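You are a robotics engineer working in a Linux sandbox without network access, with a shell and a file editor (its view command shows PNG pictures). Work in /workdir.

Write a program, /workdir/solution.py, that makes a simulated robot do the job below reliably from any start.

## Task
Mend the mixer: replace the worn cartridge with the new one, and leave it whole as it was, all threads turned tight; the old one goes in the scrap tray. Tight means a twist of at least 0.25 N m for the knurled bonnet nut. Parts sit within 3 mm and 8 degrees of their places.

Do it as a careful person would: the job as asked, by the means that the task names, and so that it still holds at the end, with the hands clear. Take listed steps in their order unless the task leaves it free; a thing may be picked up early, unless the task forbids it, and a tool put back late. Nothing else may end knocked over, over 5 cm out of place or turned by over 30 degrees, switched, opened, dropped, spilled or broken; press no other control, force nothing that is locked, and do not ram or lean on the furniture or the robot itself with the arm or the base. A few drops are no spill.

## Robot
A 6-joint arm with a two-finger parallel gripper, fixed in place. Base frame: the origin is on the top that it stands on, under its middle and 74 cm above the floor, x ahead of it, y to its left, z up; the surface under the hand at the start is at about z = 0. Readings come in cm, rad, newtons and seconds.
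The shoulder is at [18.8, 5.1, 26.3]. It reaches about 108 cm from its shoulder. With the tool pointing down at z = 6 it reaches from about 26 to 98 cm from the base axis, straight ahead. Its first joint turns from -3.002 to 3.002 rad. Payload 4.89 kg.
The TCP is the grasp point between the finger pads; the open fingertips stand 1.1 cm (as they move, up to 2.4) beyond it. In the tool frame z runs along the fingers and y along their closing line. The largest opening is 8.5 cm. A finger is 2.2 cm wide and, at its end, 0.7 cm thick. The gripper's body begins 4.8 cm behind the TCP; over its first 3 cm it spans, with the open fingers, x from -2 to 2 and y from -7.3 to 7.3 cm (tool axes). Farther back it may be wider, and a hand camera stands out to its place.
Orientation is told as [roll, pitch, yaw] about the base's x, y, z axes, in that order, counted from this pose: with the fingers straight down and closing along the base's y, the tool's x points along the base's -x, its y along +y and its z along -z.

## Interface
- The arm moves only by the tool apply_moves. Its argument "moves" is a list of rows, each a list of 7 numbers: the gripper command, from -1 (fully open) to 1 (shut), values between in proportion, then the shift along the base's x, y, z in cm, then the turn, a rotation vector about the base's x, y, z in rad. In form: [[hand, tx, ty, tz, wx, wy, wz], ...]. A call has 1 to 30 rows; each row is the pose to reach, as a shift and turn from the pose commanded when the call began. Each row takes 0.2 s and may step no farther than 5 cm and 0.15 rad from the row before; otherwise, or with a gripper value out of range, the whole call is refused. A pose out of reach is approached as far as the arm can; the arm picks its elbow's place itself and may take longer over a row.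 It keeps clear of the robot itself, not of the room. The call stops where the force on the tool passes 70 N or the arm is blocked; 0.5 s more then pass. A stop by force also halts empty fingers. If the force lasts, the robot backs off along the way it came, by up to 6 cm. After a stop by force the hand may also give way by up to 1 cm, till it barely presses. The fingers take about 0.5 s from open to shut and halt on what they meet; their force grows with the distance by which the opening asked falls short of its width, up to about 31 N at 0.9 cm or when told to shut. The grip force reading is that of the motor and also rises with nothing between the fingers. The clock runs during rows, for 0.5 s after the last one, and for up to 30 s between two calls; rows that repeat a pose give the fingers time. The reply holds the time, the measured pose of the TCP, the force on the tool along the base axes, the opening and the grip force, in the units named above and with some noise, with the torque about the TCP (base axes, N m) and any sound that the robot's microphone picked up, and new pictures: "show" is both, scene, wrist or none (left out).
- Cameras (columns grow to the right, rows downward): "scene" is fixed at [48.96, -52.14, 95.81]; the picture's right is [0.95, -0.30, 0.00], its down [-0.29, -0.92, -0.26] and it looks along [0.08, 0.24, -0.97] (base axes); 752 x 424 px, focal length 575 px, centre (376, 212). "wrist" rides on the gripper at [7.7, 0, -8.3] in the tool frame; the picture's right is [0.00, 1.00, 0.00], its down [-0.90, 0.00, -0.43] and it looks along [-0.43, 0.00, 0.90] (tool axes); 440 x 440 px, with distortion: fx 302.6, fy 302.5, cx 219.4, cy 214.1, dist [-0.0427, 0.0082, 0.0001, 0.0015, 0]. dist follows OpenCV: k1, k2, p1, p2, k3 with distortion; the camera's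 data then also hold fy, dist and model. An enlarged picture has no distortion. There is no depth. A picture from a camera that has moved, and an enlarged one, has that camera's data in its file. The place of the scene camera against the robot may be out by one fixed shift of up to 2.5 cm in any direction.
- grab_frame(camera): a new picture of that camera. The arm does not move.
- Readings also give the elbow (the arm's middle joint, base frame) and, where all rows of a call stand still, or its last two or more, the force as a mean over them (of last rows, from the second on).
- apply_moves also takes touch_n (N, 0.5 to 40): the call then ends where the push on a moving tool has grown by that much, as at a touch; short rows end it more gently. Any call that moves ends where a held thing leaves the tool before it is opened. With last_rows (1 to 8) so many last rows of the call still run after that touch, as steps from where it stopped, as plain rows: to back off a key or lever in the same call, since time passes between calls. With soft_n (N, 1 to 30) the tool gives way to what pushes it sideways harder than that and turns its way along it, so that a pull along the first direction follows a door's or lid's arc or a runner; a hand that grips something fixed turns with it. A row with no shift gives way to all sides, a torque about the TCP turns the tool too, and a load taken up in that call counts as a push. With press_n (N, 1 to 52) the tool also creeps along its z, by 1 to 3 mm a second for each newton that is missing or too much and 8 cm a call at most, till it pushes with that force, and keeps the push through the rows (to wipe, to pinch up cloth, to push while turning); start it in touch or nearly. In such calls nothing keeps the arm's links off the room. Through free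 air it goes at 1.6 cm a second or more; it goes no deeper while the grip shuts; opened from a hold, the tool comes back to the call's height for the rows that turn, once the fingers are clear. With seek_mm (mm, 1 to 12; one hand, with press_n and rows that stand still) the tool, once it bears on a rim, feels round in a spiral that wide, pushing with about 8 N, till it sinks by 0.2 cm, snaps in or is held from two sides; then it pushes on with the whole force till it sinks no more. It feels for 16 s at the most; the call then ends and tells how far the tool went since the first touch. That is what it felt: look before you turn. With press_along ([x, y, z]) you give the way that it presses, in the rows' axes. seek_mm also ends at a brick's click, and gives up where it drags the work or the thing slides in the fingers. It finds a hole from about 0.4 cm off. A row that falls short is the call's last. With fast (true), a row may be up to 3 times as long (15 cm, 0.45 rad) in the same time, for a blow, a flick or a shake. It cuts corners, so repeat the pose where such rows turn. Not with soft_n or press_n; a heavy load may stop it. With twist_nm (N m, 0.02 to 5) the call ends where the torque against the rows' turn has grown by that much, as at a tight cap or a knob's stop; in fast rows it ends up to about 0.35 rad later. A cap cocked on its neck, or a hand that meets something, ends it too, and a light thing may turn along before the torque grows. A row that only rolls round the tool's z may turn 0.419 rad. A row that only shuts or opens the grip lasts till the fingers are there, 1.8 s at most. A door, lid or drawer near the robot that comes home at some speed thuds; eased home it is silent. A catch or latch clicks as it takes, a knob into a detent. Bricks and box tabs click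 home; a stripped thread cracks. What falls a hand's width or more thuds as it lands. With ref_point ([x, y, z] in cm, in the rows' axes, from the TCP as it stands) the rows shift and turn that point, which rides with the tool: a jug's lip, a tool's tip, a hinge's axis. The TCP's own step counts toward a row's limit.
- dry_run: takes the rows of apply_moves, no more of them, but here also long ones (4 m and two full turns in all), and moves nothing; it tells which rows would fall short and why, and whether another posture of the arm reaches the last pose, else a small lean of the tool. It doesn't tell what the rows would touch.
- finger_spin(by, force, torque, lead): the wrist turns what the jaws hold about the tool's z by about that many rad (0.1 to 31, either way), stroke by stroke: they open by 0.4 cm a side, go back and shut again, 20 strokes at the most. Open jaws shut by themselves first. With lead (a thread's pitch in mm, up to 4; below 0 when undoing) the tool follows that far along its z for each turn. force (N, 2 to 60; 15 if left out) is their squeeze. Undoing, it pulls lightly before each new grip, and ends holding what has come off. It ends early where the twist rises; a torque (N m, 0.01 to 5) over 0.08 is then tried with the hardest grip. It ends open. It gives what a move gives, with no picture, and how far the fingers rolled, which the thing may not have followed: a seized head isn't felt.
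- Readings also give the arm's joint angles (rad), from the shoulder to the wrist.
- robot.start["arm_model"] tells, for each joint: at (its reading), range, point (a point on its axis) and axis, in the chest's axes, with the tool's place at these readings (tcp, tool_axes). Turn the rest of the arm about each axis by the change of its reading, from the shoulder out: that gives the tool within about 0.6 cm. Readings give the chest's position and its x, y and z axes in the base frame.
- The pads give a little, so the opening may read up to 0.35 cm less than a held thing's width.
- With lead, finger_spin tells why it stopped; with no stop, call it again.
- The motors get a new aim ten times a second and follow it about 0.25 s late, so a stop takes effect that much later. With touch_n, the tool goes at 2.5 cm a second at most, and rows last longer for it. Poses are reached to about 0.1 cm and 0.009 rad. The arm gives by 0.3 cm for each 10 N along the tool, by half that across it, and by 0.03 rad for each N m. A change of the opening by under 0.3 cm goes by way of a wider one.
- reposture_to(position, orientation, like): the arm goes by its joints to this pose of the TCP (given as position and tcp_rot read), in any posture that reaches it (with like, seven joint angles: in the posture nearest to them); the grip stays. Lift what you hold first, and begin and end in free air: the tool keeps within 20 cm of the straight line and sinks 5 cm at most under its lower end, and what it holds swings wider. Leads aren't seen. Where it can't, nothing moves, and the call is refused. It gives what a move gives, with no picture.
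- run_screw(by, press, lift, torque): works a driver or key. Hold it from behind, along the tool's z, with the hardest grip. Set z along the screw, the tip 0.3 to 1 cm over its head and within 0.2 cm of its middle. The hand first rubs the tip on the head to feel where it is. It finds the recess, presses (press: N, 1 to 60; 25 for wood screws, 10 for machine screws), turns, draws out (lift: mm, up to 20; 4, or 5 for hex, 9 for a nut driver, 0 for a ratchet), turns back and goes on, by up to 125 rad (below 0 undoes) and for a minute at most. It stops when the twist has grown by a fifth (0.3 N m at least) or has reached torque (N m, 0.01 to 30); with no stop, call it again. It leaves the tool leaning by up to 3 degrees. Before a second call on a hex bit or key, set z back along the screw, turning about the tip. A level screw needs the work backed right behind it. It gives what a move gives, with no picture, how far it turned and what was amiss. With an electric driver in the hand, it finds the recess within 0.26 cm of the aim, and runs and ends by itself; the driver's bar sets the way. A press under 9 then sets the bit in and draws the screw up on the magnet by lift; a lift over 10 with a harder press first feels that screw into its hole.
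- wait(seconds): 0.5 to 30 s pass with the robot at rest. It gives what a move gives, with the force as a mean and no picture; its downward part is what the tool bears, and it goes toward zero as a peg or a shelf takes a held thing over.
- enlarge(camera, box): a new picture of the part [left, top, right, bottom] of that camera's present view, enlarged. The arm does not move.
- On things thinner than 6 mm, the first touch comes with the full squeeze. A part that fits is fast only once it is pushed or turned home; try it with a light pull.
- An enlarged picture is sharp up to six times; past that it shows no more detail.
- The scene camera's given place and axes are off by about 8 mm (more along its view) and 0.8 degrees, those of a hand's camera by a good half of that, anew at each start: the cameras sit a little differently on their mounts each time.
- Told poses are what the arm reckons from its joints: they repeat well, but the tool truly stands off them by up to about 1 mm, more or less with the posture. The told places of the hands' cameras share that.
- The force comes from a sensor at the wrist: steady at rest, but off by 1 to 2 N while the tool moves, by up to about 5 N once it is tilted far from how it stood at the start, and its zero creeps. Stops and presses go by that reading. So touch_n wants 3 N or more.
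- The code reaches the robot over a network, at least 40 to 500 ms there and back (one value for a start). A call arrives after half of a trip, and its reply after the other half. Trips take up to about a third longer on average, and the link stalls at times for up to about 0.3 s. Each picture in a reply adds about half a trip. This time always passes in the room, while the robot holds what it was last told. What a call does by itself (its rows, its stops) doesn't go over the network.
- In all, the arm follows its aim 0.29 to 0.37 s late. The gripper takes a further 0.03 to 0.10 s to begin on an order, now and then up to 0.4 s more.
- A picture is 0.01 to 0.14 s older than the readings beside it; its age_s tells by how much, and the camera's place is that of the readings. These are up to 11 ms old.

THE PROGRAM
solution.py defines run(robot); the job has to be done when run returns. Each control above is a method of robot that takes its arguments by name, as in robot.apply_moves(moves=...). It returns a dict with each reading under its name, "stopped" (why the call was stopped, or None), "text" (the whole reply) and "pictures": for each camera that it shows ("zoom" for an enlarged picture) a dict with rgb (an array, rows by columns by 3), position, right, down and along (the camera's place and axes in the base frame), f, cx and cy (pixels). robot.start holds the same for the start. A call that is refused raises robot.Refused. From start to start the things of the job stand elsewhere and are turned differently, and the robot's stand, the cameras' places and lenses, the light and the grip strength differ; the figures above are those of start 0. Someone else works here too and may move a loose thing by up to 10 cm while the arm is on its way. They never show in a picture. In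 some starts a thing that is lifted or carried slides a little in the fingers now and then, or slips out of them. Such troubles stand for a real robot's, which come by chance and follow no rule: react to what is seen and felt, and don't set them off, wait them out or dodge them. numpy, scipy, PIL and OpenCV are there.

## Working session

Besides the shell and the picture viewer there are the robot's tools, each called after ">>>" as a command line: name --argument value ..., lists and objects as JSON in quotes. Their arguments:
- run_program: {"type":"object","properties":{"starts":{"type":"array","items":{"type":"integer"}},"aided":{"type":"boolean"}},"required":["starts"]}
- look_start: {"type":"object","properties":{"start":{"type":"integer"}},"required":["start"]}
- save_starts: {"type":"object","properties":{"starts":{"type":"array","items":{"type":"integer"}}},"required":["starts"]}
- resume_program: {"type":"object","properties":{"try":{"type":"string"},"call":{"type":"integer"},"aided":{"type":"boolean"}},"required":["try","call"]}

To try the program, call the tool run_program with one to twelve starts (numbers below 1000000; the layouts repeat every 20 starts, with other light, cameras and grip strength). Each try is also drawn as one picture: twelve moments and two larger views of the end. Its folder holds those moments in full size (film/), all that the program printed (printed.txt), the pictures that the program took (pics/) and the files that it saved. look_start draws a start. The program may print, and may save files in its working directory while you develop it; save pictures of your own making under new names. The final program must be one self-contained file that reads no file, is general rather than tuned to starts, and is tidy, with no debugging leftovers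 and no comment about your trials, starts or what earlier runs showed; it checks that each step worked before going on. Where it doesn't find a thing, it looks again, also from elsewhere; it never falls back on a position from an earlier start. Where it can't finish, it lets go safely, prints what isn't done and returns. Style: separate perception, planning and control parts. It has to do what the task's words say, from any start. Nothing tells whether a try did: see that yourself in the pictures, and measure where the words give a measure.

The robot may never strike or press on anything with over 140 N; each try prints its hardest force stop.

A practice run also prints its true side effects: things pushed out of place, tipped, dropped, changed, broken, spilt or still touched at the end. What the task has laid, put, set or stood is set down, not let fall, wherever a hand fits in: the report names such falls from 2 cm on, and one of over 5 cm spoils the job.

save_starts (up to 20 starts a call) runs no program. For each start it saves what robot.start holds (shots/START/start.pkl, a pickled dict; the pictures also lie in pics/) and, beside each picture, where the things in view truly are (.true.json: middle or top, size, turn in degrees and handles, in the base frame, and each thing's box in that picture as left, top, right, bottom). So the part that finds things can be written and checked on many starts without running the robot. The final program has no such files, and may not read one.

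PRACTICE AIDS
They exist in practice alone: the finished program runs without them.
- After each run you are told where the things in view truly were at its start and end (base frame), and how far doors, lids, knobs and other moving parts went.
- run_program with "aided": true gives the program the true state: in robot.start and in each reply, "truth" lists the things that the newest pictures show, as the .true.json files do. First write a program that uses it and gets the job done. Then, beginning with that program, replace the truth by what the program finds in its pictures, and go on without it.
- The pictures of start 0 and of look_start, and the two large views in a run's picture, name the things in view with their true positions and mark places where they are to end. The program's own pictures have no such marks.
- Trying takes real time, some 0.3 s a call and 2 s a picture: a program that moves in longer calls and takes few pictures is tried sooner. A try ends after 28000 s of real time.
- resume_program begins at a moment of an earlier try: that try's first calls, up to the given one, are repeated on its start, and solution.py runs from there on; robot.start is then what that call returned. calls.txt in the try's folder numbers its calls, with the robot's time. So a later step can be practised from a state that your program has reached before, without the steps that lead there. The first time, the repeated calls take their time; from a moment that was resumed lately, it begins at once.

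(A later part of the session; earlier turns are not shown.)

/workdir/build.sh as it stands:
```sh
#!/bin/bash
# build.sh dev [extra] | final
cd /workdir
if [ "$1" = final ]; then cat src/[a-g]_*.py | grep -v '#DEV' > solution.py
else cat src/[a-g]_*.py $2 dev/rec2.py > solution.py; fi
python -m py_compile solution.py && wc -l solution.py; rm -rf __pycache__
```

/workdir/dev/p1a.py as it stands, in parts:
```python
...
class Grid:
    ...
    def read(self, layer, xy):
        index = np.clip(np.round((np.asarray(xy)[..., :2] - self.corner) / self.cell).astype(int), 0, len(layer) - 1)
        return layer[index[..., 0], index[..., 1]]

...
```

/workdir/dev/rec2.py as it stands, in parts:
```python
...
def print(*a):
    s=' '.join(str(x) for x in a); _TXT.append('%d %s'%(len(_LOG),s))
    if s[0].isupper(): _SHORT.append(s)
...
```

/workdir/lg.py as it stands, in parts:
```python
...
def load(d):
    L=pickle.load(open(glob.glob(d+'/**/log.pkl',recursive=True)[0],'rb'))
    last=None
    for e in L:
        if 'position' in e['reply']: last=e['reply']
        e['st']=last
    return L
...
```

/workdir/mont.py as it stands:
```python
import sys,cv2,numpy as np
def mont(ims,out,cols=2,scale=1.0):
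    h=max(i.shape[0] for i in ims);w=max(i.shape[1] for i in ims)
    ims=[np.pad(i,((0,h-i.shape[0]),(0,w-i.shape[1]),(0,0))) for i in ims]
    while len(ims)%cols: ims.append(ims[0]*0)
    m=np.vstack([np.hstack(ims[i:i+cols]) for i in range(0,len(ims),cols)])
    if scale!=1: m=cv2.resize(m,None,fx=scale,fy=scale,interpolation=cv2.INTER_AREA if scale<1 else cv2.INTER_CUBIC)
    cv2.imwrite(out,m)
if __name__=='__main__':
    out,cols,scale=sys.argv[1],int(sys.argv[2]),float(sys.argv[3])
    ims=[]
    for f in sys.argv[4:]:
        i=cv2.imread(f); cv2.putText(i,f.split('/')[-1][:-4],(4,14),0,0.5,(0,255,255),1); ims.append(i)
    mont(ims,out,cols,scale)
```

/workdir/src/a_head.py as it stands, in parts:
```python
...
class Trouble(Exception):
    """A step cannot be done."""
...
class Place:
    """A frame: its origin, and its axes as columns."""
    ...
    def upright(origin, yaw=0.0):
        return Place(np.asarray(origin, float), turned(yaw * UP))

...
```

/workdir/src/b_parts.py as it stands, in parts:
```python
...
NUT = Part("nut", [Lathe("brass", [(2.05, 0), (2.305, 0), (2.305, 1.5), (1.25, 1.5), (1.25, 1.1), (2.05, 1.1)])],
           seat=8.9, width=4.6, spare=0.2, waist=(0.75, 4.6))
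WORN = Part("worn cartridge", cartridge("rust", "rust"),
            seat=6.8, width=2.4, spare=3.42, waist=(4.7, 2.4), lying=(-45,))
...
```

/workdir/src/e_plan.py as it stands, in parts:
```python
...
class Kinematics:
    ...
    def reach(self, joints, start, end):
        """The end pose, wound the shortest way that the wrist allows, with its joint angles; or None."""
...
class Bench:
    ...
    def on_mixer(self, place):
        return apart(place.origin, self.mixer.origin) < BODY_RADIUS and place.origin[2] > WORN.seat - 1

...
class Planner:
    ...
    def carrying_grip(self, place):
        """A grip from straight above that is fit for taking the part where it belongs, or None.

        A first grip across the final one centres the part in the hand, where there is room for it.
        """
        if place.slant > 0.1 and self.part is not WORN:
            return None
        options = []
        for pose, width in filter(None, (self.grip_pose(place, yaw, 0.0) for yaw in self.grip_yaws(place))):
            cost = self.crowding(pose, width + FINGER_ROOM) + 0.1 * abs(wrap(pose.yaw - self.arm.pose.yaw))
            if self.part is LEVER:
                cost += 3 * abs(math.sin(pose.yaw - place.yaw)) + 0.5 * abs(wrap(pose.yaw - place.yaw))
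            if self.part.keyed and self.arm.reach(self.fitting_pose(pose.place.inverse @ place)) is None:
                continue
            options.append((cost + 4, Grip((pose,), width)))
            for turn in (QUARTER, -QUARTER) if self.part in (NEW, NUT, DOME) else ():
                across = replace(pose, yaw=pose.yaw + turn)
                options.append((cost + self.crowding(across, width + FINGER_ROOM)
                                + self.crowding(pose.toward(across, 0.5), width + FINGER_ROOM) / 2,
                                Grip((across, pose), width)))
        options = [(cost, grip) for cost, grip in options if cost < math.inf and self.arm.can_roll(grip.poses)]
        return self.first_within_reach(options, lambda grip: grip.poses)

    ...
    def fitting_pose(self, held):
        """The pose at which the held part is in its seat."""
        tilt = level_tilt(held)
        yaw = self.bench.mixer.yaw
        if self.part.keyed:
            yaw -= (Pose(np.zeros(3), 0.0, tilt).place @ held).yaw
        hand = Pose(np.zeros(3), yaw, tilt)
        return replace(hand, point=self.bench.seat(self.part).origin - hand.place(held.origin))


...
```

```bash
cd /workdir && cat src/f_control.py; cat dev/rec2.py; ls dev
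```

```text
# ======================================================================================
# Control
# ======================================================================================

class Arm:
    """Moves the hand to poses in the base frame, and keeps the latest readings."""

    def __init__(self, robot):
        self.robot = robot
        self.kinematics = Kinematics(robot.start)
        self.grip = -1.0
        self.sounds = []
        self._read(robot.start)
        self._adopt_measured(0.0)

    def _read(self, reply):
        self.angles = reply["tcp_rot"]
        self.hand = Place(np.array(reply["position"], float),
                          Rotation.from_euler("xyz", self.angles).as_matrix() @ FINGERS_DOWN)
        self.joints = np.array(reply["joint angles"], float)
        self.twist, self.width = reply["moment"][2], reply["width"]
        self.stopped = reply["stopped"] or ""
        self.sounds += re.findall(r"[a-z]+", str(reply.get("heard") or ""))

    def _adopt_measured(self, yaw):
        """After a stop the robot aims at where it is; the yaw tells roughly how the wrist is wound."""
        self.aim = self.hand
        tilt = self.angles[1] if abs(self.angles[1]) > 0.02 else 0.0
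        self.pose = Pose(self.hand.origin, self.angles[2], tilt).wound_near(yaw)

    def _row(self, start, end, share=1.0):
        turn = Rotation.from_matrix(end.axes @ start.axes.T).as_rotvec()
        return [float(v) for v in (self.grip, *(share * (end.origin - start.origin)), *(share * turn))]

    def _send(self, poses, **options):
        """One call through the poses. The robot's own aim is tracked, since rows are relative to it."""
        start, end = self.pose, poses[-1]
        self._read(self.robot.apply_moves(moves=[self._row(self.aim, pose.place) for pose in poses], **options))
        way = end.point - start.point
        if not self.stopped and np.linalg.norm(end.point - self.hand.origin) > 1.0:
            self.stopped = "fell short"
        if "row's line" in self.stopped and way @ way > 1e-4:
            end = start.toward(end, (self.hand.origin - start.point) @ way / (way @ way))
        elif self.stopped or "press_n" in options:
            self._adopt_measured((start.yaw + end.yaw) / 2)
            return
        self.pose, self.aim = end, end.place

    def reach(self, pose):
        return self.kinematics.reach(self.joints, self.pose, pose)

    def can_roll(self, poses):
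        """Whether the wrist, once at the first pose, can turn on to the last."""
        reached = self.reach(poses[0])
        low, high = self.kinematics.limits[-1]
        return reached is not None and low + 0.15 < reached[1][-1] + poses[0].yaw - poses[-1].yaw < high - 0.15

    def would_arrive(self, pose):
        """Asks the robot whether it gets to the pose; it also knows where it would meet itself."""
        if abs(pose.yaw - self.pose.yaw) > 3:
            pose = replace(pose, yaw=self.pose.yaw, tilt=0.0)
        above = pose.at_height(max(pose.point[2], LOOK_HEIGHT))
        reply = self.robot.dry_run(moves=[self._row(self.aim, step.place) for step in (above, pose)])
        return "short" not in reply["text"] or True  #DEV

    def glide(self, end, step=3.0, turn=0.14, rest=0, **options):
        """Goes straight to the pose, with its yaw as it is wound. Tells whether it arrived."""
        start = self.pose
        angle = math.hypot(end.yaw - start.yaw, end.tilt - start.tilt)
        count = math.ceil(max(np.linalg.norm(end.point - start.point) / step, angle / turn, 1))
        poses = [start.toward(end, (k + 1) / count) for k in range(count)] + [end] * rest
        per_call = min(30, int(3.0 / max(angle / count, 0.01)))
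        for first in range(0, len(poses), per_call):
            self._send(poses[first:first + per_call], **options)
            if self.stopped:
                return False
        return True

    def roll(self, yaw):
        """Turns the empty, upright hand on the spot, at the wrist's own pace."""
        return self.glide(replace(self.pose, yaw=yaw), turn=0.38)

    def settle(self):
        """Takes out the last fraction of a millimetre between the hand, in free air, and its pose."""
        for _ in range(3):
            row = self._row(self.hand, self.pose.place, 0.7)
            if math.hypot(*row[1:3]) < 0.02 and math.hypot(*row[4:]) < 0.004:
                return
            self._read(self.robot.apply_moves(moves=[row]))

    def seek(self, reach_mm):
        """Feels round in a spiral, pressing lightly, till what the hand holds sinks."""
        self._read(self.robot.apply_moves(moves=[[self.grip, 0, 0, 0, 0, 0, 0]] * 2, press_n=5, seek_mm=reach_mm))
        self._adopt_measured(self.pose.yaw)

    def preset(self, opening):
        """Sets the opening that the fingers take during the next move."""
        self.grip = float(np.clip(1 - 2 * opening / FULL_OPENING, -1, 1))

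    def fingers(self, opening):
        """Sets the opening; 0 shuts the fingers with their whole force."""
        self.preset(opening)
        self._send([self.pose])

    def pause(self, seconds=0.5):
        self._read(self.robot.wait(seconds=seconds))

    def wrist_range(self):
        """The lowest and the highest yaw that the upright hand can take on this spot."""
        low, high = self.kinematics.limits[-1]
        middle = self.pose.yaw + self.joints[-1]
        return middle - high + 0.2, middle - low - 0.2


class Eyes:
    """Takes pictures, and applies what is known of the hand's camera to them."""

    def __init__(self, robot, arm):
        self.robot, self.arm = robot, arm
        self.first = View(robot.start["pictures"]["wrist"])
        self.on_hand = arm.hand.inverse @ self.first.told
        self.mount, self.cast = np.zeros(6), None

    def _view(self, picture):
        return View(picture, self.cast).remount(self.mount).hide_fingers(self.arm.hand, self.arm.width)

    def scene(self):
        return View(self.robot.grab_frame(camera="scene")["pictures"]["scene"])

    def wide(self):
        return self._view(self.robot.grab_frame(camera="wrist")["pictures"]["wrist"])

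    def close_up(self, point, radius):
        """An enlarged view of what lies within the radius of a point."""
        camera = self.arm.hand @ self.on_hand @ Place(self.mount[:3], turned(self.mount[3:]))
        local, size = camera.inverse(point), self.first.size
        half = min(size.min() // 2, round(self.first.focal[0] * radius / local[2]))
        middle = np.clip(np.round(self.first.middle + self.first.focal * local[:2] / local[2]), half, size - half)
        box = [int(v) for v in (*(middle - half), *(middle + half))]
        return self._view(self.robot.enlarge(camera="wrist", box=box)["pictures"]["zoom"])


import pickle as _pickle, traceback as _tb, time as _time, builtins as _bi
_LOG=[]; _TXT=[]; _SHORT=[]
def print(*a):
    s=' '.join(str(x) for x in a); _TXT.append('%d %s'%(len(_LOG),s))
    if s[0].isupper(): _SHORT.append(s)
def dbg(kind,part,s,views,hand=None):
    pl=s.place if hand is None else hand.inverse@s.place
    print(kind,part.name[:5],pl.origin.round(2),'yaw %.1f sl %.1f e%.2f c%.2f'%(math.degrees(s.place.yaw),math.degrees(s.place.slant),s.edges,s.colour),'' if s.sure else 'UNSURE')
    _LOG[-1].setdefault('dbg',[]).append(dict(kind=kind,part=part.name,origin=s.place.origin,axes=s.place.axes,edges=s.edges,colour=s.colour,n=len(views)))
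class _Rec:
    def __init__(s, robot):
        s._r=robot; s.start=robot.start; s.Refused=robot.Refused; s.tag=''; s.fitter=None; s._add('start',{},robot.start)
    def _add(s,name,kw,r):
        r2=dict(r); r2['pictures']={k:dict(v,rgb=cv2.imencode('.png',v['rgb'])[1]) for k,v in (r.get('pictures') or {}).items()}
        st=[f.name for f in _tb.extract_stack()[:-2] if f.filename==_Rec.__init__.__code__.co_filename]
        _LOG.append(dict(name=name,kw=kw,reply=r2,tag=s.tag,stack=st,cpu=_time.process_time()))
    def __getattr__(s,name):
        f=getattr(s._r,name)
        def g(**kw):
            r=f(**kw); s._add(name,kw,r); return r
        return g
_run=run
def run(robot):
    rec=_Rec(robot)
    try: _run(rec)
    except Exception: print('X',_tb.format_exc()[-900:])
    finally:
        if rec.fitter:
            b=rec.fitter.bench; e=rec.fitter.hand.eyes
            _LOG[0]['state']=dict(M=b.mixer.origin,psi=b.mixer.yaw,mount=e.mount,cast=e.cast,other=b.other,known=b.known(None))
        _pickle.dump(_LOG,open('log.pkl','wb')); open('trace.txt','w').write('\n'.join(_TXT)+'\n')
        _bi.print(' '.join(_SHORT),'cpu %d'%_time.process_time())
aided.py
e1.py
e2.py
e3.py
e4.py
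e5.py
e6.py
p0_head.py
p1a.py
p3_control.py
rec.py
rec2.py
xlib.py
```

```bash
cd /workdir && cat src/g_job.py | head -330
```

```text
class Hand:
    """Takes the hand about the bench, and grips, watches and lets go of parts."""

    def __init__(self, arm, eyes, bench):
        self.arm, self.eyes, self.bench = arm, eyes, bench
        self.part = self.held = None        # the part in the fingers, and its place in the tool frame

    def planner(self, part=None):
        return Planner(self.bench, self.arm, part or self.part)

    @property
    def load(self):
        """The place of the held part in the base frame."""
        return self.arm.hand @ self.held

    def hold(self, part, held):
        self.part, self.held = part, held
        self.arm.sounds.clear()

    def _part_with(self):
        self.bench.places[self.part] = self.load
        self.part = self.held = None

    def check_load(self):
        """Looks at the held part and takes note of any slide. Tells whether it was recognised."""
        if self.arm.width < 0.4:
            self._part_with()
            raise Setback("it slipped out of the fingers")
        view = self.eyes.close_up(self.load(self.part.height / 2 * UP), 4.5)
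        sighting = find_held(self.part, self.load, view, self.arm.hand)
        dbg("held", self.part, sighting, [view], self.arm.hand)  #DEV
        if sighting.sure:
            self.held = self.arm.hand.inverse @ sighting.place
        return sighting.sure

    def try_move(self, pose, **options):
        """Goes straight to the pose, and tells whether it arrived."""
        arrived = self.arm.glide(pose, **options)
        alarm = "left the tool" in self.arm.stopped
        if self.part and (alarm or "thud" in self.arm.sounds or self.arm.width < 0.4):
            self.arm.pause(1.5)
            self.arm.sounds.clear()
            self.check_load()
            return self.try_move(pose, **options) if alarm else arrived
        return arrived

    def move(self, pose, **options):
        if not self.try_move(pose, **options):
            raise Setback(f"the arm did not arrive ({self.arm.stopped})")

    def travel(self, pose):
        """Goes up as far as needed, and across to above the pose. Gives the pose as the wrist is then wound."""
        reached = self.arm.reach(pose)
        if reached is None:
            raise Setback("a pose is out of the arm's reach")
        height = self.planner().travel_height(reached[0], self.held)
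        if self.arm.pose.point[2] < height:
            self.move(self.arm.pose.at_height(height), step=2.0)
        self.move(reached[0].at_height(max(height, pose.point[2])))
        return reached[0]

    def grasp(self, grip):
        """Lowers the open fingers round a part and shuts them, at each of the grip's poses."""
        opening = grip.width + FINGER_ROOM
        self.arm.preset(opening)
        first = self.travel(grip.poses[0])
        self.move(first, step=0.4, touch_n=6)
        for pose in grip.poses:
            if pose is not grip.poses[0]:
                self.arm.fingers(opening)
                self.arm.roll(first.yaw + pose.yaw - grip.poses[0].yaw)
            self.arm.settle()
            self.arm.fingers(0)
            if abs(self.arm.width - grip.width) > 0.3:
                width = self.arm.width
                self.arm.fingers(opening)
                raise Setback(f"the fingers shut to {width:.1f} cm and not to {grip.width:.1f} cm")

    def release(self):
        """Opens the fingers and draws them back off the part."""
        self._part_with()
        self.arm.fingers(self.arm.width + FINGER_ROOM)
        self.move(self.arm.pose.backed(5.0), step=1.0)

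    def set_down(self, pose):
        """From above the pose, lowers the held part till it bears and lets go. Tells whether the way was free."""
        before = self.load(self.part.hull)[:, 2].min()
        recognised = self.check_load()
        pose = pose.raised(before - self.load(self.part.hull)[:, 2].min())
        if self.try_move(pose.raised(1.2), step=0.5, touch_n=5):
            self.try_move(pose.raised(-0.6), step=0.1, touch_n=3.5)
        elif recognised and self.check_load() and self.load(self.part.hull)[:, 2].min() > 1.5:
            return False
        self.release()
        return True


def survey_poses(arm, middle):
    """Poses from which the hand's camera sees the mixer and the bench from four sides."""
    yaws = np.mean(arm.wrist_range()) + QUARTER * np.array([1.5, 0.5, -0.5, -1.5])
    return [Pose(at(middle - 4 * heading(yaw), SURVEY_HEIGHT), yaw) for yaw in yaws]


def fly(arm, pose):
    """Takes the hand to a pose high over everything, before the bench is known. Tells whether it arrived."""
    arm.glide(arm.pose.at_height(max(arm.pose.point[2], SURVEY_HEIGHT)))
    reached = arm.reach(pose)
    return reached is not None and arm.glide(reached[0])


def mixer_guesses(arm, eyes):
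    """Points where the mixer may be: first as seen from the start, then from other poses."""
    grid = Grid((35, 0), 75, 0.5)
    for bearing in (None, -0.7, 0.0, -1.4, 0.7, 1.4):
        if bearing is None or fly(arm, Pose(at(55 * heading(bearing), 42), bearing, 0.3)):
            found = [find_plate(view, grid, spread(0, math.pi, 0.1)) for view in (eyes.scene(), eyes.wide())]
            yield from (middle for score, middle, _ in sorted(found, key=lambda entry: -entry[0]) if score > 0.04)


def study_mixer(arm, eyes, guess):
    """Looks at the mixer from all round and calibrates the camera on it. Gives its place and a survey, or None."""
    if not fly(arm, Pose(at(guess, SURVEY_HEIGHT), arm.pose.yaw)):
        return None
    score, middle, yaw = find_plate(eyes.wide(), Grid(guess, 25, 0.4), spread(0, math.pi, 0.07))
    if score < 0.08:
        return None
    survey, close_ups = [], []
    for pose in survey_poses(arm, middle):
        if arm.glide(pose):
            survey.append((pose, eyes.wide()))
            close_ups.append(eyes.close_up(at(middle, 3), 8.5))
    if not arm.glide(Pose(at(middle, LOOK_HEIGHT), arm.pose.yaw), step=2.0):
        return None
    for pose, _ in reversed(survey):
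        if arm.roll(pose.yaw):
            close_ups.append(eyes.close_up(at(middle, 5), 8.5))
    fitted = calibrate(close_ups, middle, yaw)
    if fitted is None:
        return None
    mixer, eyes.mount = fitted
    eyes.cast = np.median([view.cast for _, view in survey], 0)
    print("mixer", mixer.origin.round(2), round(math.degrees(mixer.yaw), 1))  #DEV
    return mixer, [(pose, view.remount(eyes.mount).hide_fingers(pose.place, arm.width)) for pose, view in survey]


class Scout:
    """Finds things by taking the hand's camera to where they may be."""

    def __init__(self, hand, survey):
        self.hand, self.arm, self.eyes, self.bench = hand, hand.arm, hand.eyes, hand.bench
        self.poses, self.views = zip(*survey)
        for view in self.views:
            self.bench.carve(view)
        tray = find_tray(self.views, self.bench.grid)
        if tray is not None:
            self.bench.note_tray(tray)

    def _go(self, pose):
        if self.hand.part is None:
            self.arm.preset(FULL_OPENING)
        self.hand.travel(pose)

    def glance(self):
        """A wide view from where the hand is."""
        view = self.eyes.wide()
        if self.hand.part is not None:
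            view.hide(self.hand.load(self.hand.part.hull))
        self.bench.carve(view)
        return view

    def _tour(self, poses):
        views = []
        for pose in poses:
            self._go(pose)
            views.append(self.glance())
        return views

    def _outer_poses(self):
        poses = [Pose(self.bench.mixer(at(22 * heading(angle), SURVEY_HEIGHT + 5)), self.arm.pose.yaw, 0.3)
                 for angle in spread(0, TURN, TURN / 6)]
        return list(filter(self.hand.planner().within_reach, poses))

    def _close_ups(self, poses, point, radius):
        """Views of a point from poses that differ by their yaw alone."""
        self._go(poses[0])
        views = [self.eyes.close_up(point, radius)]
        reached = self.arm.reach(replace(self.arm.pose, yaw=poses[1].yaw))
        if reached is not None and self.arm.roll(reached[0].yaw):
            views.append(self.eyes.close_up(point, radius))
        return views

    def on_mixer(self, part):
        """The part's place if it is on the mixer, or None."""
        side = math.copysign(QUARTER, wrap(self.arm.pose.yaw - self.bench.mixer.yaw))
        poses = [Pose(at(self.bench.mixer.origin, LOOK_HEIGHT), self.bench.mixer.yaw + turn) for turn in (side, -side)]
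        views = self._close_ups(poses, self.bench.seat(part)(part.height * UP), 4.5)
        sighting = find_on_mixer(part, views, self.bench.mixer)
        dbg("mixer", part, sighting, views)  #DEV
        return sighting.place if sighting.sure else None

    def near(self, part, spot):
        """The part's place if it rests near the spot, or None."""
        poses = self.hand.planner().lookouts(spot)
        if poses is None:
            return None
        views = self._close_ups(poses, at(spot, part.height / 2), part.radius + 3.5)
        sighting = find_resting(part, views, spot, 3.0)
        dbg("rest", part, sighting, views)  #DEV
        return settled(part, sighting.place) if sighting.sure else None

    def _spots(self, part):
        """Points where the part may lie; more of the bench is searched as they run out."""
        bench = self.bench
        if part in bench.places:
            yield bench.places.pop(part)(part.middle)
        else:
            yield from itertools.islice(likely_spots(part, self.views, self.views, bench.grid, bench.fixed > 0), 1)
        taken = bench.accounted_for()
        yield from likely_spots(part, self._tour(self.poses), self.views, bench.grid, taken)
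        views = self._tour(self._outer_poses())
        yield from likely_spots(part, views, [], bench.grid, taken | (widened(bench.known(part), 3) > 0))

    def find(self, part):
        """Finds the part wherever it is, and notes its place."""
        was_on_mixer = part in self.bench.places and self.bench.on_mixer(self.bench.places[part])
        place = self.on_mixer(part) if was_on_mixer else None
        place = place or next(filter(None, (self.near(part, spot) for spot in self._spots(part))), None)
        place = place or self.on_mixer(part)
        if place is None:
            raise Trouble(f"the {part.name} is nowhere to be seen")
        self.bench.note(part, place)
        return place

    def find_tray(self):
        """Looks at the tray where it was, else all over the bench, and notes its place."""
        for search in (lambda: self.poses, self._outer_poses, list):
            if self.bench.tray is not None:
                self._go(Pose(at(self.bench.tray.origin, LOOK_HEIGHT), self.arm.pose.yaw))
                tray = find_tray([self.glance()], Grid(self.bench.tray.origin, 20, 0.25))
                if tray is not None:
                    self.bench.note_tray(tray)
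                    return
            views = self._tour(search())
            self.bench.tray = find_tray(views, self.bench.grid) if views else None
        raise Trouble("the scrap tray is nowhere to be seen")


class Fitter:
    """Does the steps of the job, each with its checks."""

    ATTEMPTS = 6
    TIGHT = 0.4     # N m, with a margin over the 0.25 that is asked

    def __init__(self, hand, scout):
        self.hand, self.scout, self.arm, self.bench = hand, scout, hand.arm, hand.bench
        self.untouched = set(self.bench.places)

    def bring(self, part, deliver):
        """Fetches the part and delivers it, beginning again after each setback."""
        for _ in range(self.ATTEMPTS):
            try:
                if self.hand.part is None:
                    self.fetch(part)
                deliver(self, part)
                return
            except (Setback, self.arm.robot.Refused) as setback:
                print(f"Setback with the {part.name}: {setback}.")
        raise Trouble(f"too many setbacks with the {part.name}")

    def fetch(self, part):
        """Ends with the part in the hand, held from above. A part that has fallen over is stood up first."""
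        for _ in range(6):
            place = self.bench.places[part] if part in self.untouched else self.scout.find(part)
            self.untouched.discard(part)
            if self.bench.on_mixer(place):
                self.take_off(part, place)
                return
            planner = self.hand.planner(part)
            grip = planner.carrying_grip(place)
            if grip is not None:
                self.pick_up(part, place, grip)
                return
            grip = planner.righting_grip(place)
            if grip is None:
                raise Trouble(f"the {part.name} lies where the hand cannot get at it")
            print("righting", round(math.degrees(place.slant)), grip.poses[0].point.round(1), np.degrees([grip.poses[0].yaw, grip.poses[0].tilt, grip.tilt_after]).round())  #DEV
            self.pick_up(part, place, grip)
            self.park(part, grip.tilt_after)
        raise Setback("it does not stay upright")

    def pick_up(self, part, place, grip):
        self.hand.grasp(grip)
        self.hand.hold(part, grip.poses[-1].place.inverse @ place)
        self.hand.move(self.arm.pose.raised(1.5), step=0.5)

    def take_off(self, part, place):
        """Takes the part off the mixer."""
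        place = Place.upright(place.origin, place.yaw if part.keyed else self.bench.mixer.yaw)
        pose, width = self.hand.planner(part).grip_pose(place, place.yaw, 0.0)
        self.hand.grasp(Grip((pose,), width))
        if part is NUT:
            self.unscrew()
        self.hand.hold(part, pose.place.inverse @ place)
        self.hand.move(self.arm.pose.raised(3.5), step=0.4)
        self.hand.check_load()

    def park(self, part, tilt=None):
        """Sets the held part down on a spot of the bench that is seen to be free."""
        for looks_left in (3, 2, 1, 0):
            held = self.hand.held
            pose = self.hand.planner().parking_pose(held, level_tilt(held) if tilt is None else tilt)
            if pose is None:
                raise Trouble(f"there is no free spot for the {part.name}")
            pose = self.hand.travel(pose)
            footprint = (pose.place @ held)(part.middle + 1.3 * (part.hull - part.middle))
            if not looks_left or is_bare(self.scout.glance(), footprint):
                if self.hand.set_down(pose):
                    return
            print("spot refused", pose.point.round(1))  #DEV
            self.bench.shunned[self.bench.grid.index(footprint)] = True
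        raise Trouble(f"there is no free spot for the {part.name}")

    def scrap(self, part):
        """Sets the held part down in the tray."""
        self.scout.find_tray()
        self.hand.check_load()
        pose = self.hand.planner().scrapping_pose(self.hand.held)
        if pose is None:
```

```bash
cd /workdir && cat src/g_job.py | tail -n +331
```

```text
            raise Trouble("the hand cannot get at the scrap tray")
        if not self.hand.set_down(self.hand.travel(pose)):
            raise Setback("it met something over the tray")
        self.scout.find_tray()
        seen = self.scout.near(part, self.bench.places[part](part.middle))
        if seen is not None:
            self.bench.note(part, seen)
        if not self.bench.in_tray(part):
            raise Setback("it is not in the tray")

    def fit(self, part):
        """Puts the held part in its seat, and looks whether it sits there."""
        self.hand.travel(self.hand.planner().fitting_pose(self.hand.held))
        self.hand.check_load()
        if not self.insert(part):
            self.hand.move(self.arm.pose.raised(3.5), step=0.4)
            self.park(part)
            raise Setback("it did not go into its seat")
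        screwed = part is not NUT or self.screw_on()
        self.hand.release()
        place = self.scout.on_mixer(part)
        if place is not None:
            self.bench.note(part, place)
        seat, place = self.bench.seat(part), self.bench.places[part]
        turned_by = abs(wrap(place.yaw - seat.yaw)) if part.keyed else 0.0
        if not screwed or place.origin[2] - part.seat > 0.25 or max(turned_by, place.slant) > 0.12:
            raise Setback("it does not sit fast in its seat")

    def insert(self, part):
        """Lowers the held part onto its seat, feeling round where it catches. Tells whether it got there."""
        goal = self.hand.planner().fitting_pose(self.hand.held).wound_near(self.arm.pose.yaw)
        landing = part.seat + (THREAD_TURNS * THREAD_LEAD if part is NUT else 0.0)
        push = 8 if part in (DOME, LEVER) else 4

        def is_home():
            return self.hand.load.origin[2] < landing + 0.3

        self.hand.move(goal.raised(4.4), step=1.0)
        self.arm.settle()
        for turn, reach_mm in ((0.0, 2), (0.05, 2), (-0.05, 3), (0.0, 4), (0.0, 0)):
            self.hand.try_move(self.arm.pose.at_height(goal.point[2] - 0.6), step=0.15, touch_n=push)
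            print("in", part.name, round(self.hand.load.origin[2] - landing, 2), self.arm.sounds)  #DEV
            if is_home() or self.hand.check_load() and is_home():
                return True
            if reach_mm and part.keyed:
                self.hand.move(replace(self.arm.pose.raised(0.1), yaw=goal.yaw + turn))
            if reach_mm:
                self.arm.seek(reach_mm)
        return False

    def _regrip(self, yaw, lift=0.0):
        self.arm.fingers(NUT.width + 1.4)
        self.arm.glide(Pose(at(self.bench.mixer.origin, self.arm.pose.point[2] + lift), self.arm.pose.yaw))
        self.arm.roll(yaw)
        self.arm.fingers(0)

    def _stroke(self, yaw, press=0.0, **options):
        """Turns the nut to the yaw, following the thread. Tells whether it got there."""
        start = self.arm.pose
        rise = (yaw - start.yaw) * THREAD_LEAD / TURN - press
        return self.arm.glide(Pose(at(self.bench.mixer.origin, start.point[2] + rise), yaw), turn=0.12, **options)

    def unscrew(self):
        """Undoes the gripped nut stroke by stroke, till it follows a light pull."""
        for _ in range(7):
            low, high = self.arm.wrist_range()
            self._stroke(high)
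            before = self.arm.hand.origin[2]
            self.arm.glide(self.arm.pose.raised(0.35), rest=2)
            print("pull", round(self.arm.hand.origin[2] - before, 2))  #DEV
            if self.arm.hand.origin[2] > before + 0.25:
                return
            self.arm.glide(self.arm.pose.raised(-0.35))
            self._regrip(low)
        self.arm.fingers(NUT.width + FINGER_ROOM)
        raise Setback("it does not come off")

    def screw_on(self):
        """Runs the nut down and tightens it. Tells whether it then bears the twist that is asked."""
        for _ in range(7):
            low, high = self.arm.wrist_range()
            stopped = not self._stroke(low, press=0.12, twist_nm=self.TIGHT)
            resists = stopped or abs(self.arm.twist) > self.TIGHT / 2
            self._regrip(high, lift=0.0 if stopped else 0.12)
            if resists and self._holds_twist():
                return True
        return False

    def _holds_twist(self):
        """Turns on in small steps, and reads the twist at rest after each."""
        zero, twists = self.arm.twist, []
        for _ in range(7):
            self.arm.glide(replace(self.arm.pose, yaw=self.arm.pose.yaw - 0.04), rest=2)
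            twists.append(abs(self.arm.twist - zero))
            if len(twists) > 1 and min(twists[-2:]) > self.TIGHT:
                break
        print("twists", round(zero, 2), np.round(twists, 2), self.arm.sounds)  #DEV
        return np.median(twists[-3:]) > 0.3

    def withdraw(self):
        """Sets down whatever is still held, and takes the hand clear."""
        if self.hand.part is not None:
            self.park(self.hand.part)
        self.arm.fingers(min(self.arm.width + FINGER_ROOM, FULL_OPENING))
        self.arm.glide(self.arm.pose.at_height(SURVEY_HEIGHT))


STEPS = (("take off the lever", LEVER, Fitter.park),
         ("take off the dome", DOME, Fitter.park),
         ("undo the bonnet nut", NUT, Fitter.park),
         ("put the worn cartridge in the scrap tray", WORN, Fitter.scrap),
         ("fit the new cartridge", NEW, Fitter.fit),
         ("tighten the bonnet nut", NUT, Fitter.fit),
         ("fit the dome", DOME, Fitter.fit),
         ("fit the lever", LEVER, Fitter.fit))


def run(robot):
    arm = Arm(robot)
    eyes = Eyes(robot, arm)
    found = next(filter(None, (study_mixer(arm, eyes, guess) for guess in mixer_guesses(arm, eyes))), None)
    if found is None:
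        print("Nothing is done: the mixer is nowhere to be seen.")
        return
    mixer, survey = found
    hand = Hand(arm, eyes, Bench(mixer))
    fitter = Fitter(hand, Scout(hand, survey))
    robot.fitter = fitter  #DEV
    steps = list(STEPS)
    try:
        while steps:
            fitter.bring(*steps[0][1:])
            steps.pop(0)
        print("The mixer is mended.")
    except Trouble as trouble:
        print(f"Stopped, since {trouble}. Not done: {'; '.join(step[0] for step in steps)}.")
    try:
        fitter.withdraw()
    except (Trouble, Setback, robot.Refused) as trouble:
        print(f"The hand could not be taken clear: {trouble}.")
```

View /workdir/runs/012_start24/film.png

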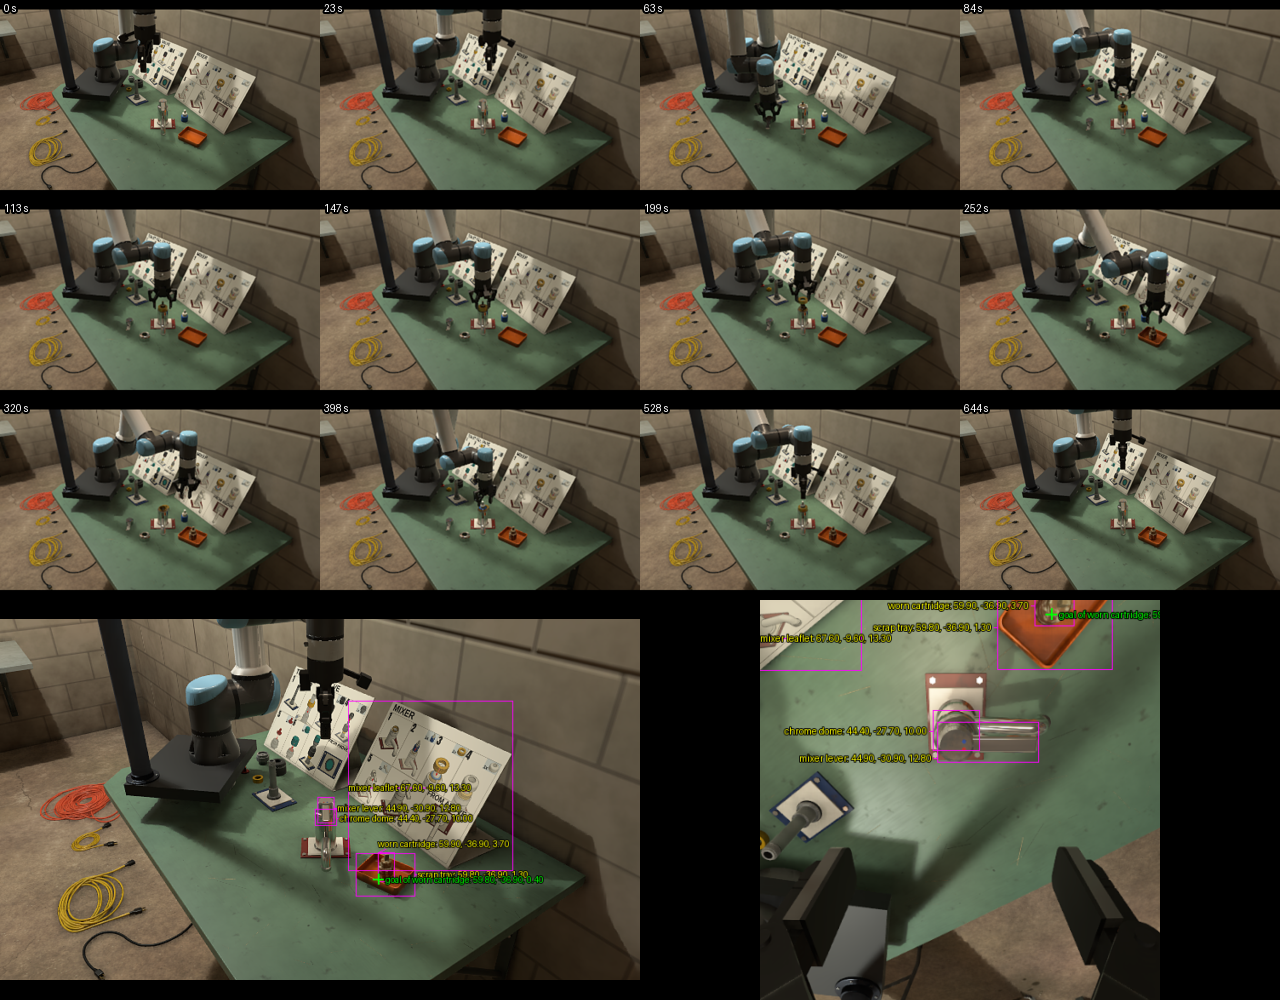

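```bash
cd /workdir && cat lg.py ds.py && python - <<'E'
import pickle,collections
L=pickle.load(open('runs/012_start24/log.pkl','rb'))
c=collections.Counter()
for i,e in enumerate(L):
    if e['name']=='dry_run':
        c[str({k:v for k,v in e['reply'].items() if k not in('truth','pictures')})[:600]]+=1
for k,v in c.items(): print(v,k)
print(collections.Counter(e['name'] for e in L))
print(L[-1]['cpu'])
E
```

```text
import pickle,glob,cv2,numpy as np,math
from scipy.spatial.transform import Rotation as Rot
from mont import mont
R0=np.diag([-1.,1,-1])
def load(d):
    L=pickle.load(open(glob.glob(d+'/**/log.pkl',recursive=True)[0],'rb'))
    last=None
    for e in L:
        if 'position' in e['reply']: last=e['reply']
        e['st']=last
    return L
def pic(e,k=None):
    ps=e['reply']['pictures']; p=dict(ps[k] if k else list(ps.values())[-1]); p['rgb']=cv2.imdecode(p['rgb'],1); return p
def bgr(e,label=None,k=None):
    im=pic(e,k)['rgb'][:,:,::-1].copy(); cv2.putText(im,label or e['tag'],(4,14),0,.5,(0,255,255),1); return im
def truth(e,name):
    for x in e['reply'].get('truth') or []:
        if name in x['name'] and 'leaflet' not in x['name'] : return x
def tool(e): return np.array(e['st']['position']),Rot.from_euler('xyz',e['st']['tcp_rot']).as_matrix()@R0
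def inhand(L):
    for i,e in enumerate(L):
        if e['tag'].startswith('hand'):
            t=truth(e,e['tag'].split()[1]); p,R=tool(e)
            if t: print(i,e['tag'],np.round(R.T@(np.array(t['centre'])-p),2),'yaw',round((t['yaw']-90-math.degrees(e['st']['tcp_rot'][2])+45)%90-45),'tilt',t['tilt'],'w',e['st']['width'])
def show(L,a,b):
    for i in range(a,min(b,len(L))):
        e=L[i]; r=e['reply']
        if 'position' in r: print(i,'/'.join(e['stack'][-4:-1]),'t',r['time'],'p',*r['position'],'r',*r['tcp_rot'],'F',*r.get('mean force',r['force']),'M',*r['moment'],'w',r['width'],(r['stopped'] or '')[10:50],r.get('heard') or '')
        else: print(i,e['name'],e['tag'],'/'.join(e['stack'][-3:]))
def classes(v):
    o=np.zeros(v.rgb.shape,np.float32)
    for n,c in (('bench',(0,110,0)),('red',(0,0,255)),('orange',(0,128,255)),('blue',(255,0,0)),('brass',(0,255,255))): o+=v.colour(n)[...,None]*c
    return np.clip(o,0,255).astype(np.uint8)
def calib(L,G):
    s=G['View'](pic([e for e in L if e['tag']=='survey'][0]))
    sc,m,y=G['find_plate'](s,G['Grid'](s.centre,40,.4),np.radians(np.arange(0,180,6)))
    vs=[G['View'](pic(e)) for e in L if e['tag']=='cal']
    cast=np.median([G['View'](pic(e)).cast for e in L if e['tag']=='survey'],0)
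    return (*G['calibrate'](vs,m,y),cast,vs)
# dataset helpers on the aided recordings
import glob,pickle,os,time
from lg import *
G={}
def src(*names):
    exec(compile(''.join(open(f).read() for f in sorted(glob.glob('src/[%s]_*.py'%names[0]))),'src','exec'),G)
    return G
def runs():
    out=[]
    for d in sorted(glob.glob('runs/01[01]*')):
        L=load(d); c='v/cal_%s.pkl'%os.path.basename(d)
        if not os.path.exists(c):
            V=G['View']; s=V(pic([e for e in L if e['tag']=='survey'][0]))
            sc,m,y=G['find_plate'](s,G['Grid'](s.camera.origin,40,.4),np.radians(np.arange(0,180,6)))
            cast=np.median([V(pic(e)).cast for e in L if e['tag']=='survey'],0)
            r=G['calibrate']([V(pic(e)) for e in L if e['tag']=='cal'],m,y)
            pickle.dump((r[0].origin,r[0].yaw,r[1],cast),open(c,'wb'))
        out.append((d[-2:],L,*pickle.load(open(c,'rb'))))
    return out
def hand(e): return G['Place'](*tool(e))
def view(e,mount,cast=None): return G['View'](pic(e),cast).remount(mount).hide_fingers(hand(e),e['st']['width'])
def draw(v,part=None,place=None,label='',S=1,edges=False):
    im=np.clip((v.rgb[:,:,::-1]/255)**.7*255,0,255).astype(np.uint8).copy(); im[v.clear==0]=im[v.clear==0]//2+np.uint8([40,0,40])
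    im=cv2.resize(im,None,fx=S,fy=S,interpolation=cv2.INTER_CUBIC)
    if edges:
        for p in v.edges.pixels:
            q=np.clip(((p+.5)*S).astype(int),0,len(im)-1); im[q[1],q[0]]=(255,255,0)
    if part is not None:
        _,px,n=G['outline'](part,place,v); ok=v.edges.nearest(px,n,max(1.3,.05*v.scale(place.origin)))[1]
        for p,o in zip(px,ok): cv2.circle(im,tuple(int(x) for x in ((p+.5)*S-.5)*16),16,(0,255,0) if o else (0,0,255),-1,cv2.LINE_AA,4)
    cv2.putText(im,label,(4,14),0,.5,(0,255,255),1); return im
25 {'stopped': None, 'text': 'every row is in reach', 'every row is in reach': ''}
Counter({'apply_moves': 243, 'enlarge': 44, 'dry_run': 25, 'grab_frame': 16, 'start': 1})
34.693079227
```

```bash
cd /workdir && python - <<'E'
import re
def sub(f,a,b):
    s=open(f).read(); assert s.count(a)==1,(f,a,s.count(a)); open(f,'w').write(s.replace(a,b))
sub('src/f_control.py','''        return "short" not in reply["text"] or True  #DEV
''','''        if "every row is in reach" not in reply["text"]: print("dry", pose.point.round(1), round(pose.yaw, 2), round(pose.tilt, 2), reply["text"])  #DEV
        return "every row is in reach" in reply["text"]
''')
sub('src/e_plan.py','''        if self.part.keyed:
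            yaw -= (Pose''','''        if self.part is not NUT:
            yaw -= (Pose''')
sub('src/e_plan.py','''            if self.part.keyed and self.arm.reach(self.fitting_pose''','''            if self.part is not WORN and self.arm.reach(self.fitting_pose''')
sub('src/g_job.py','''        was_on_mixer = part in self.bench.places and self.bench.on_mixer(self.bench.places[part])
        place = self.on_mixer(part) if was_on_mixer else None
''','''        last = self.bench.places.get(part)
        place = self.on_mixer(part) if last and self.bench.on_mixer(last) else None
''')
sub('src/g_job.py','''            raise Trouble(f"the {part.name} is nowhere to be seen")
''','''            raise Trouble(f"the {part.name} is nowhere to be seen")
        if last and not part.keyed and place.slant < 0.06:
            place = Place.upright(place.origin, last.yaw)
''')
E
cat > ed.py <<'E'
def sub(f,a,b):
    f='/workdir/src/'+f if '/' not in f else f
    s=open(f).read(); assert s.count(a)==1,(f,a,s.count(a)); open(f,'w').write(s.replace(a,b))
E
./build.sh dev
```

```text
1771 solution.py
```

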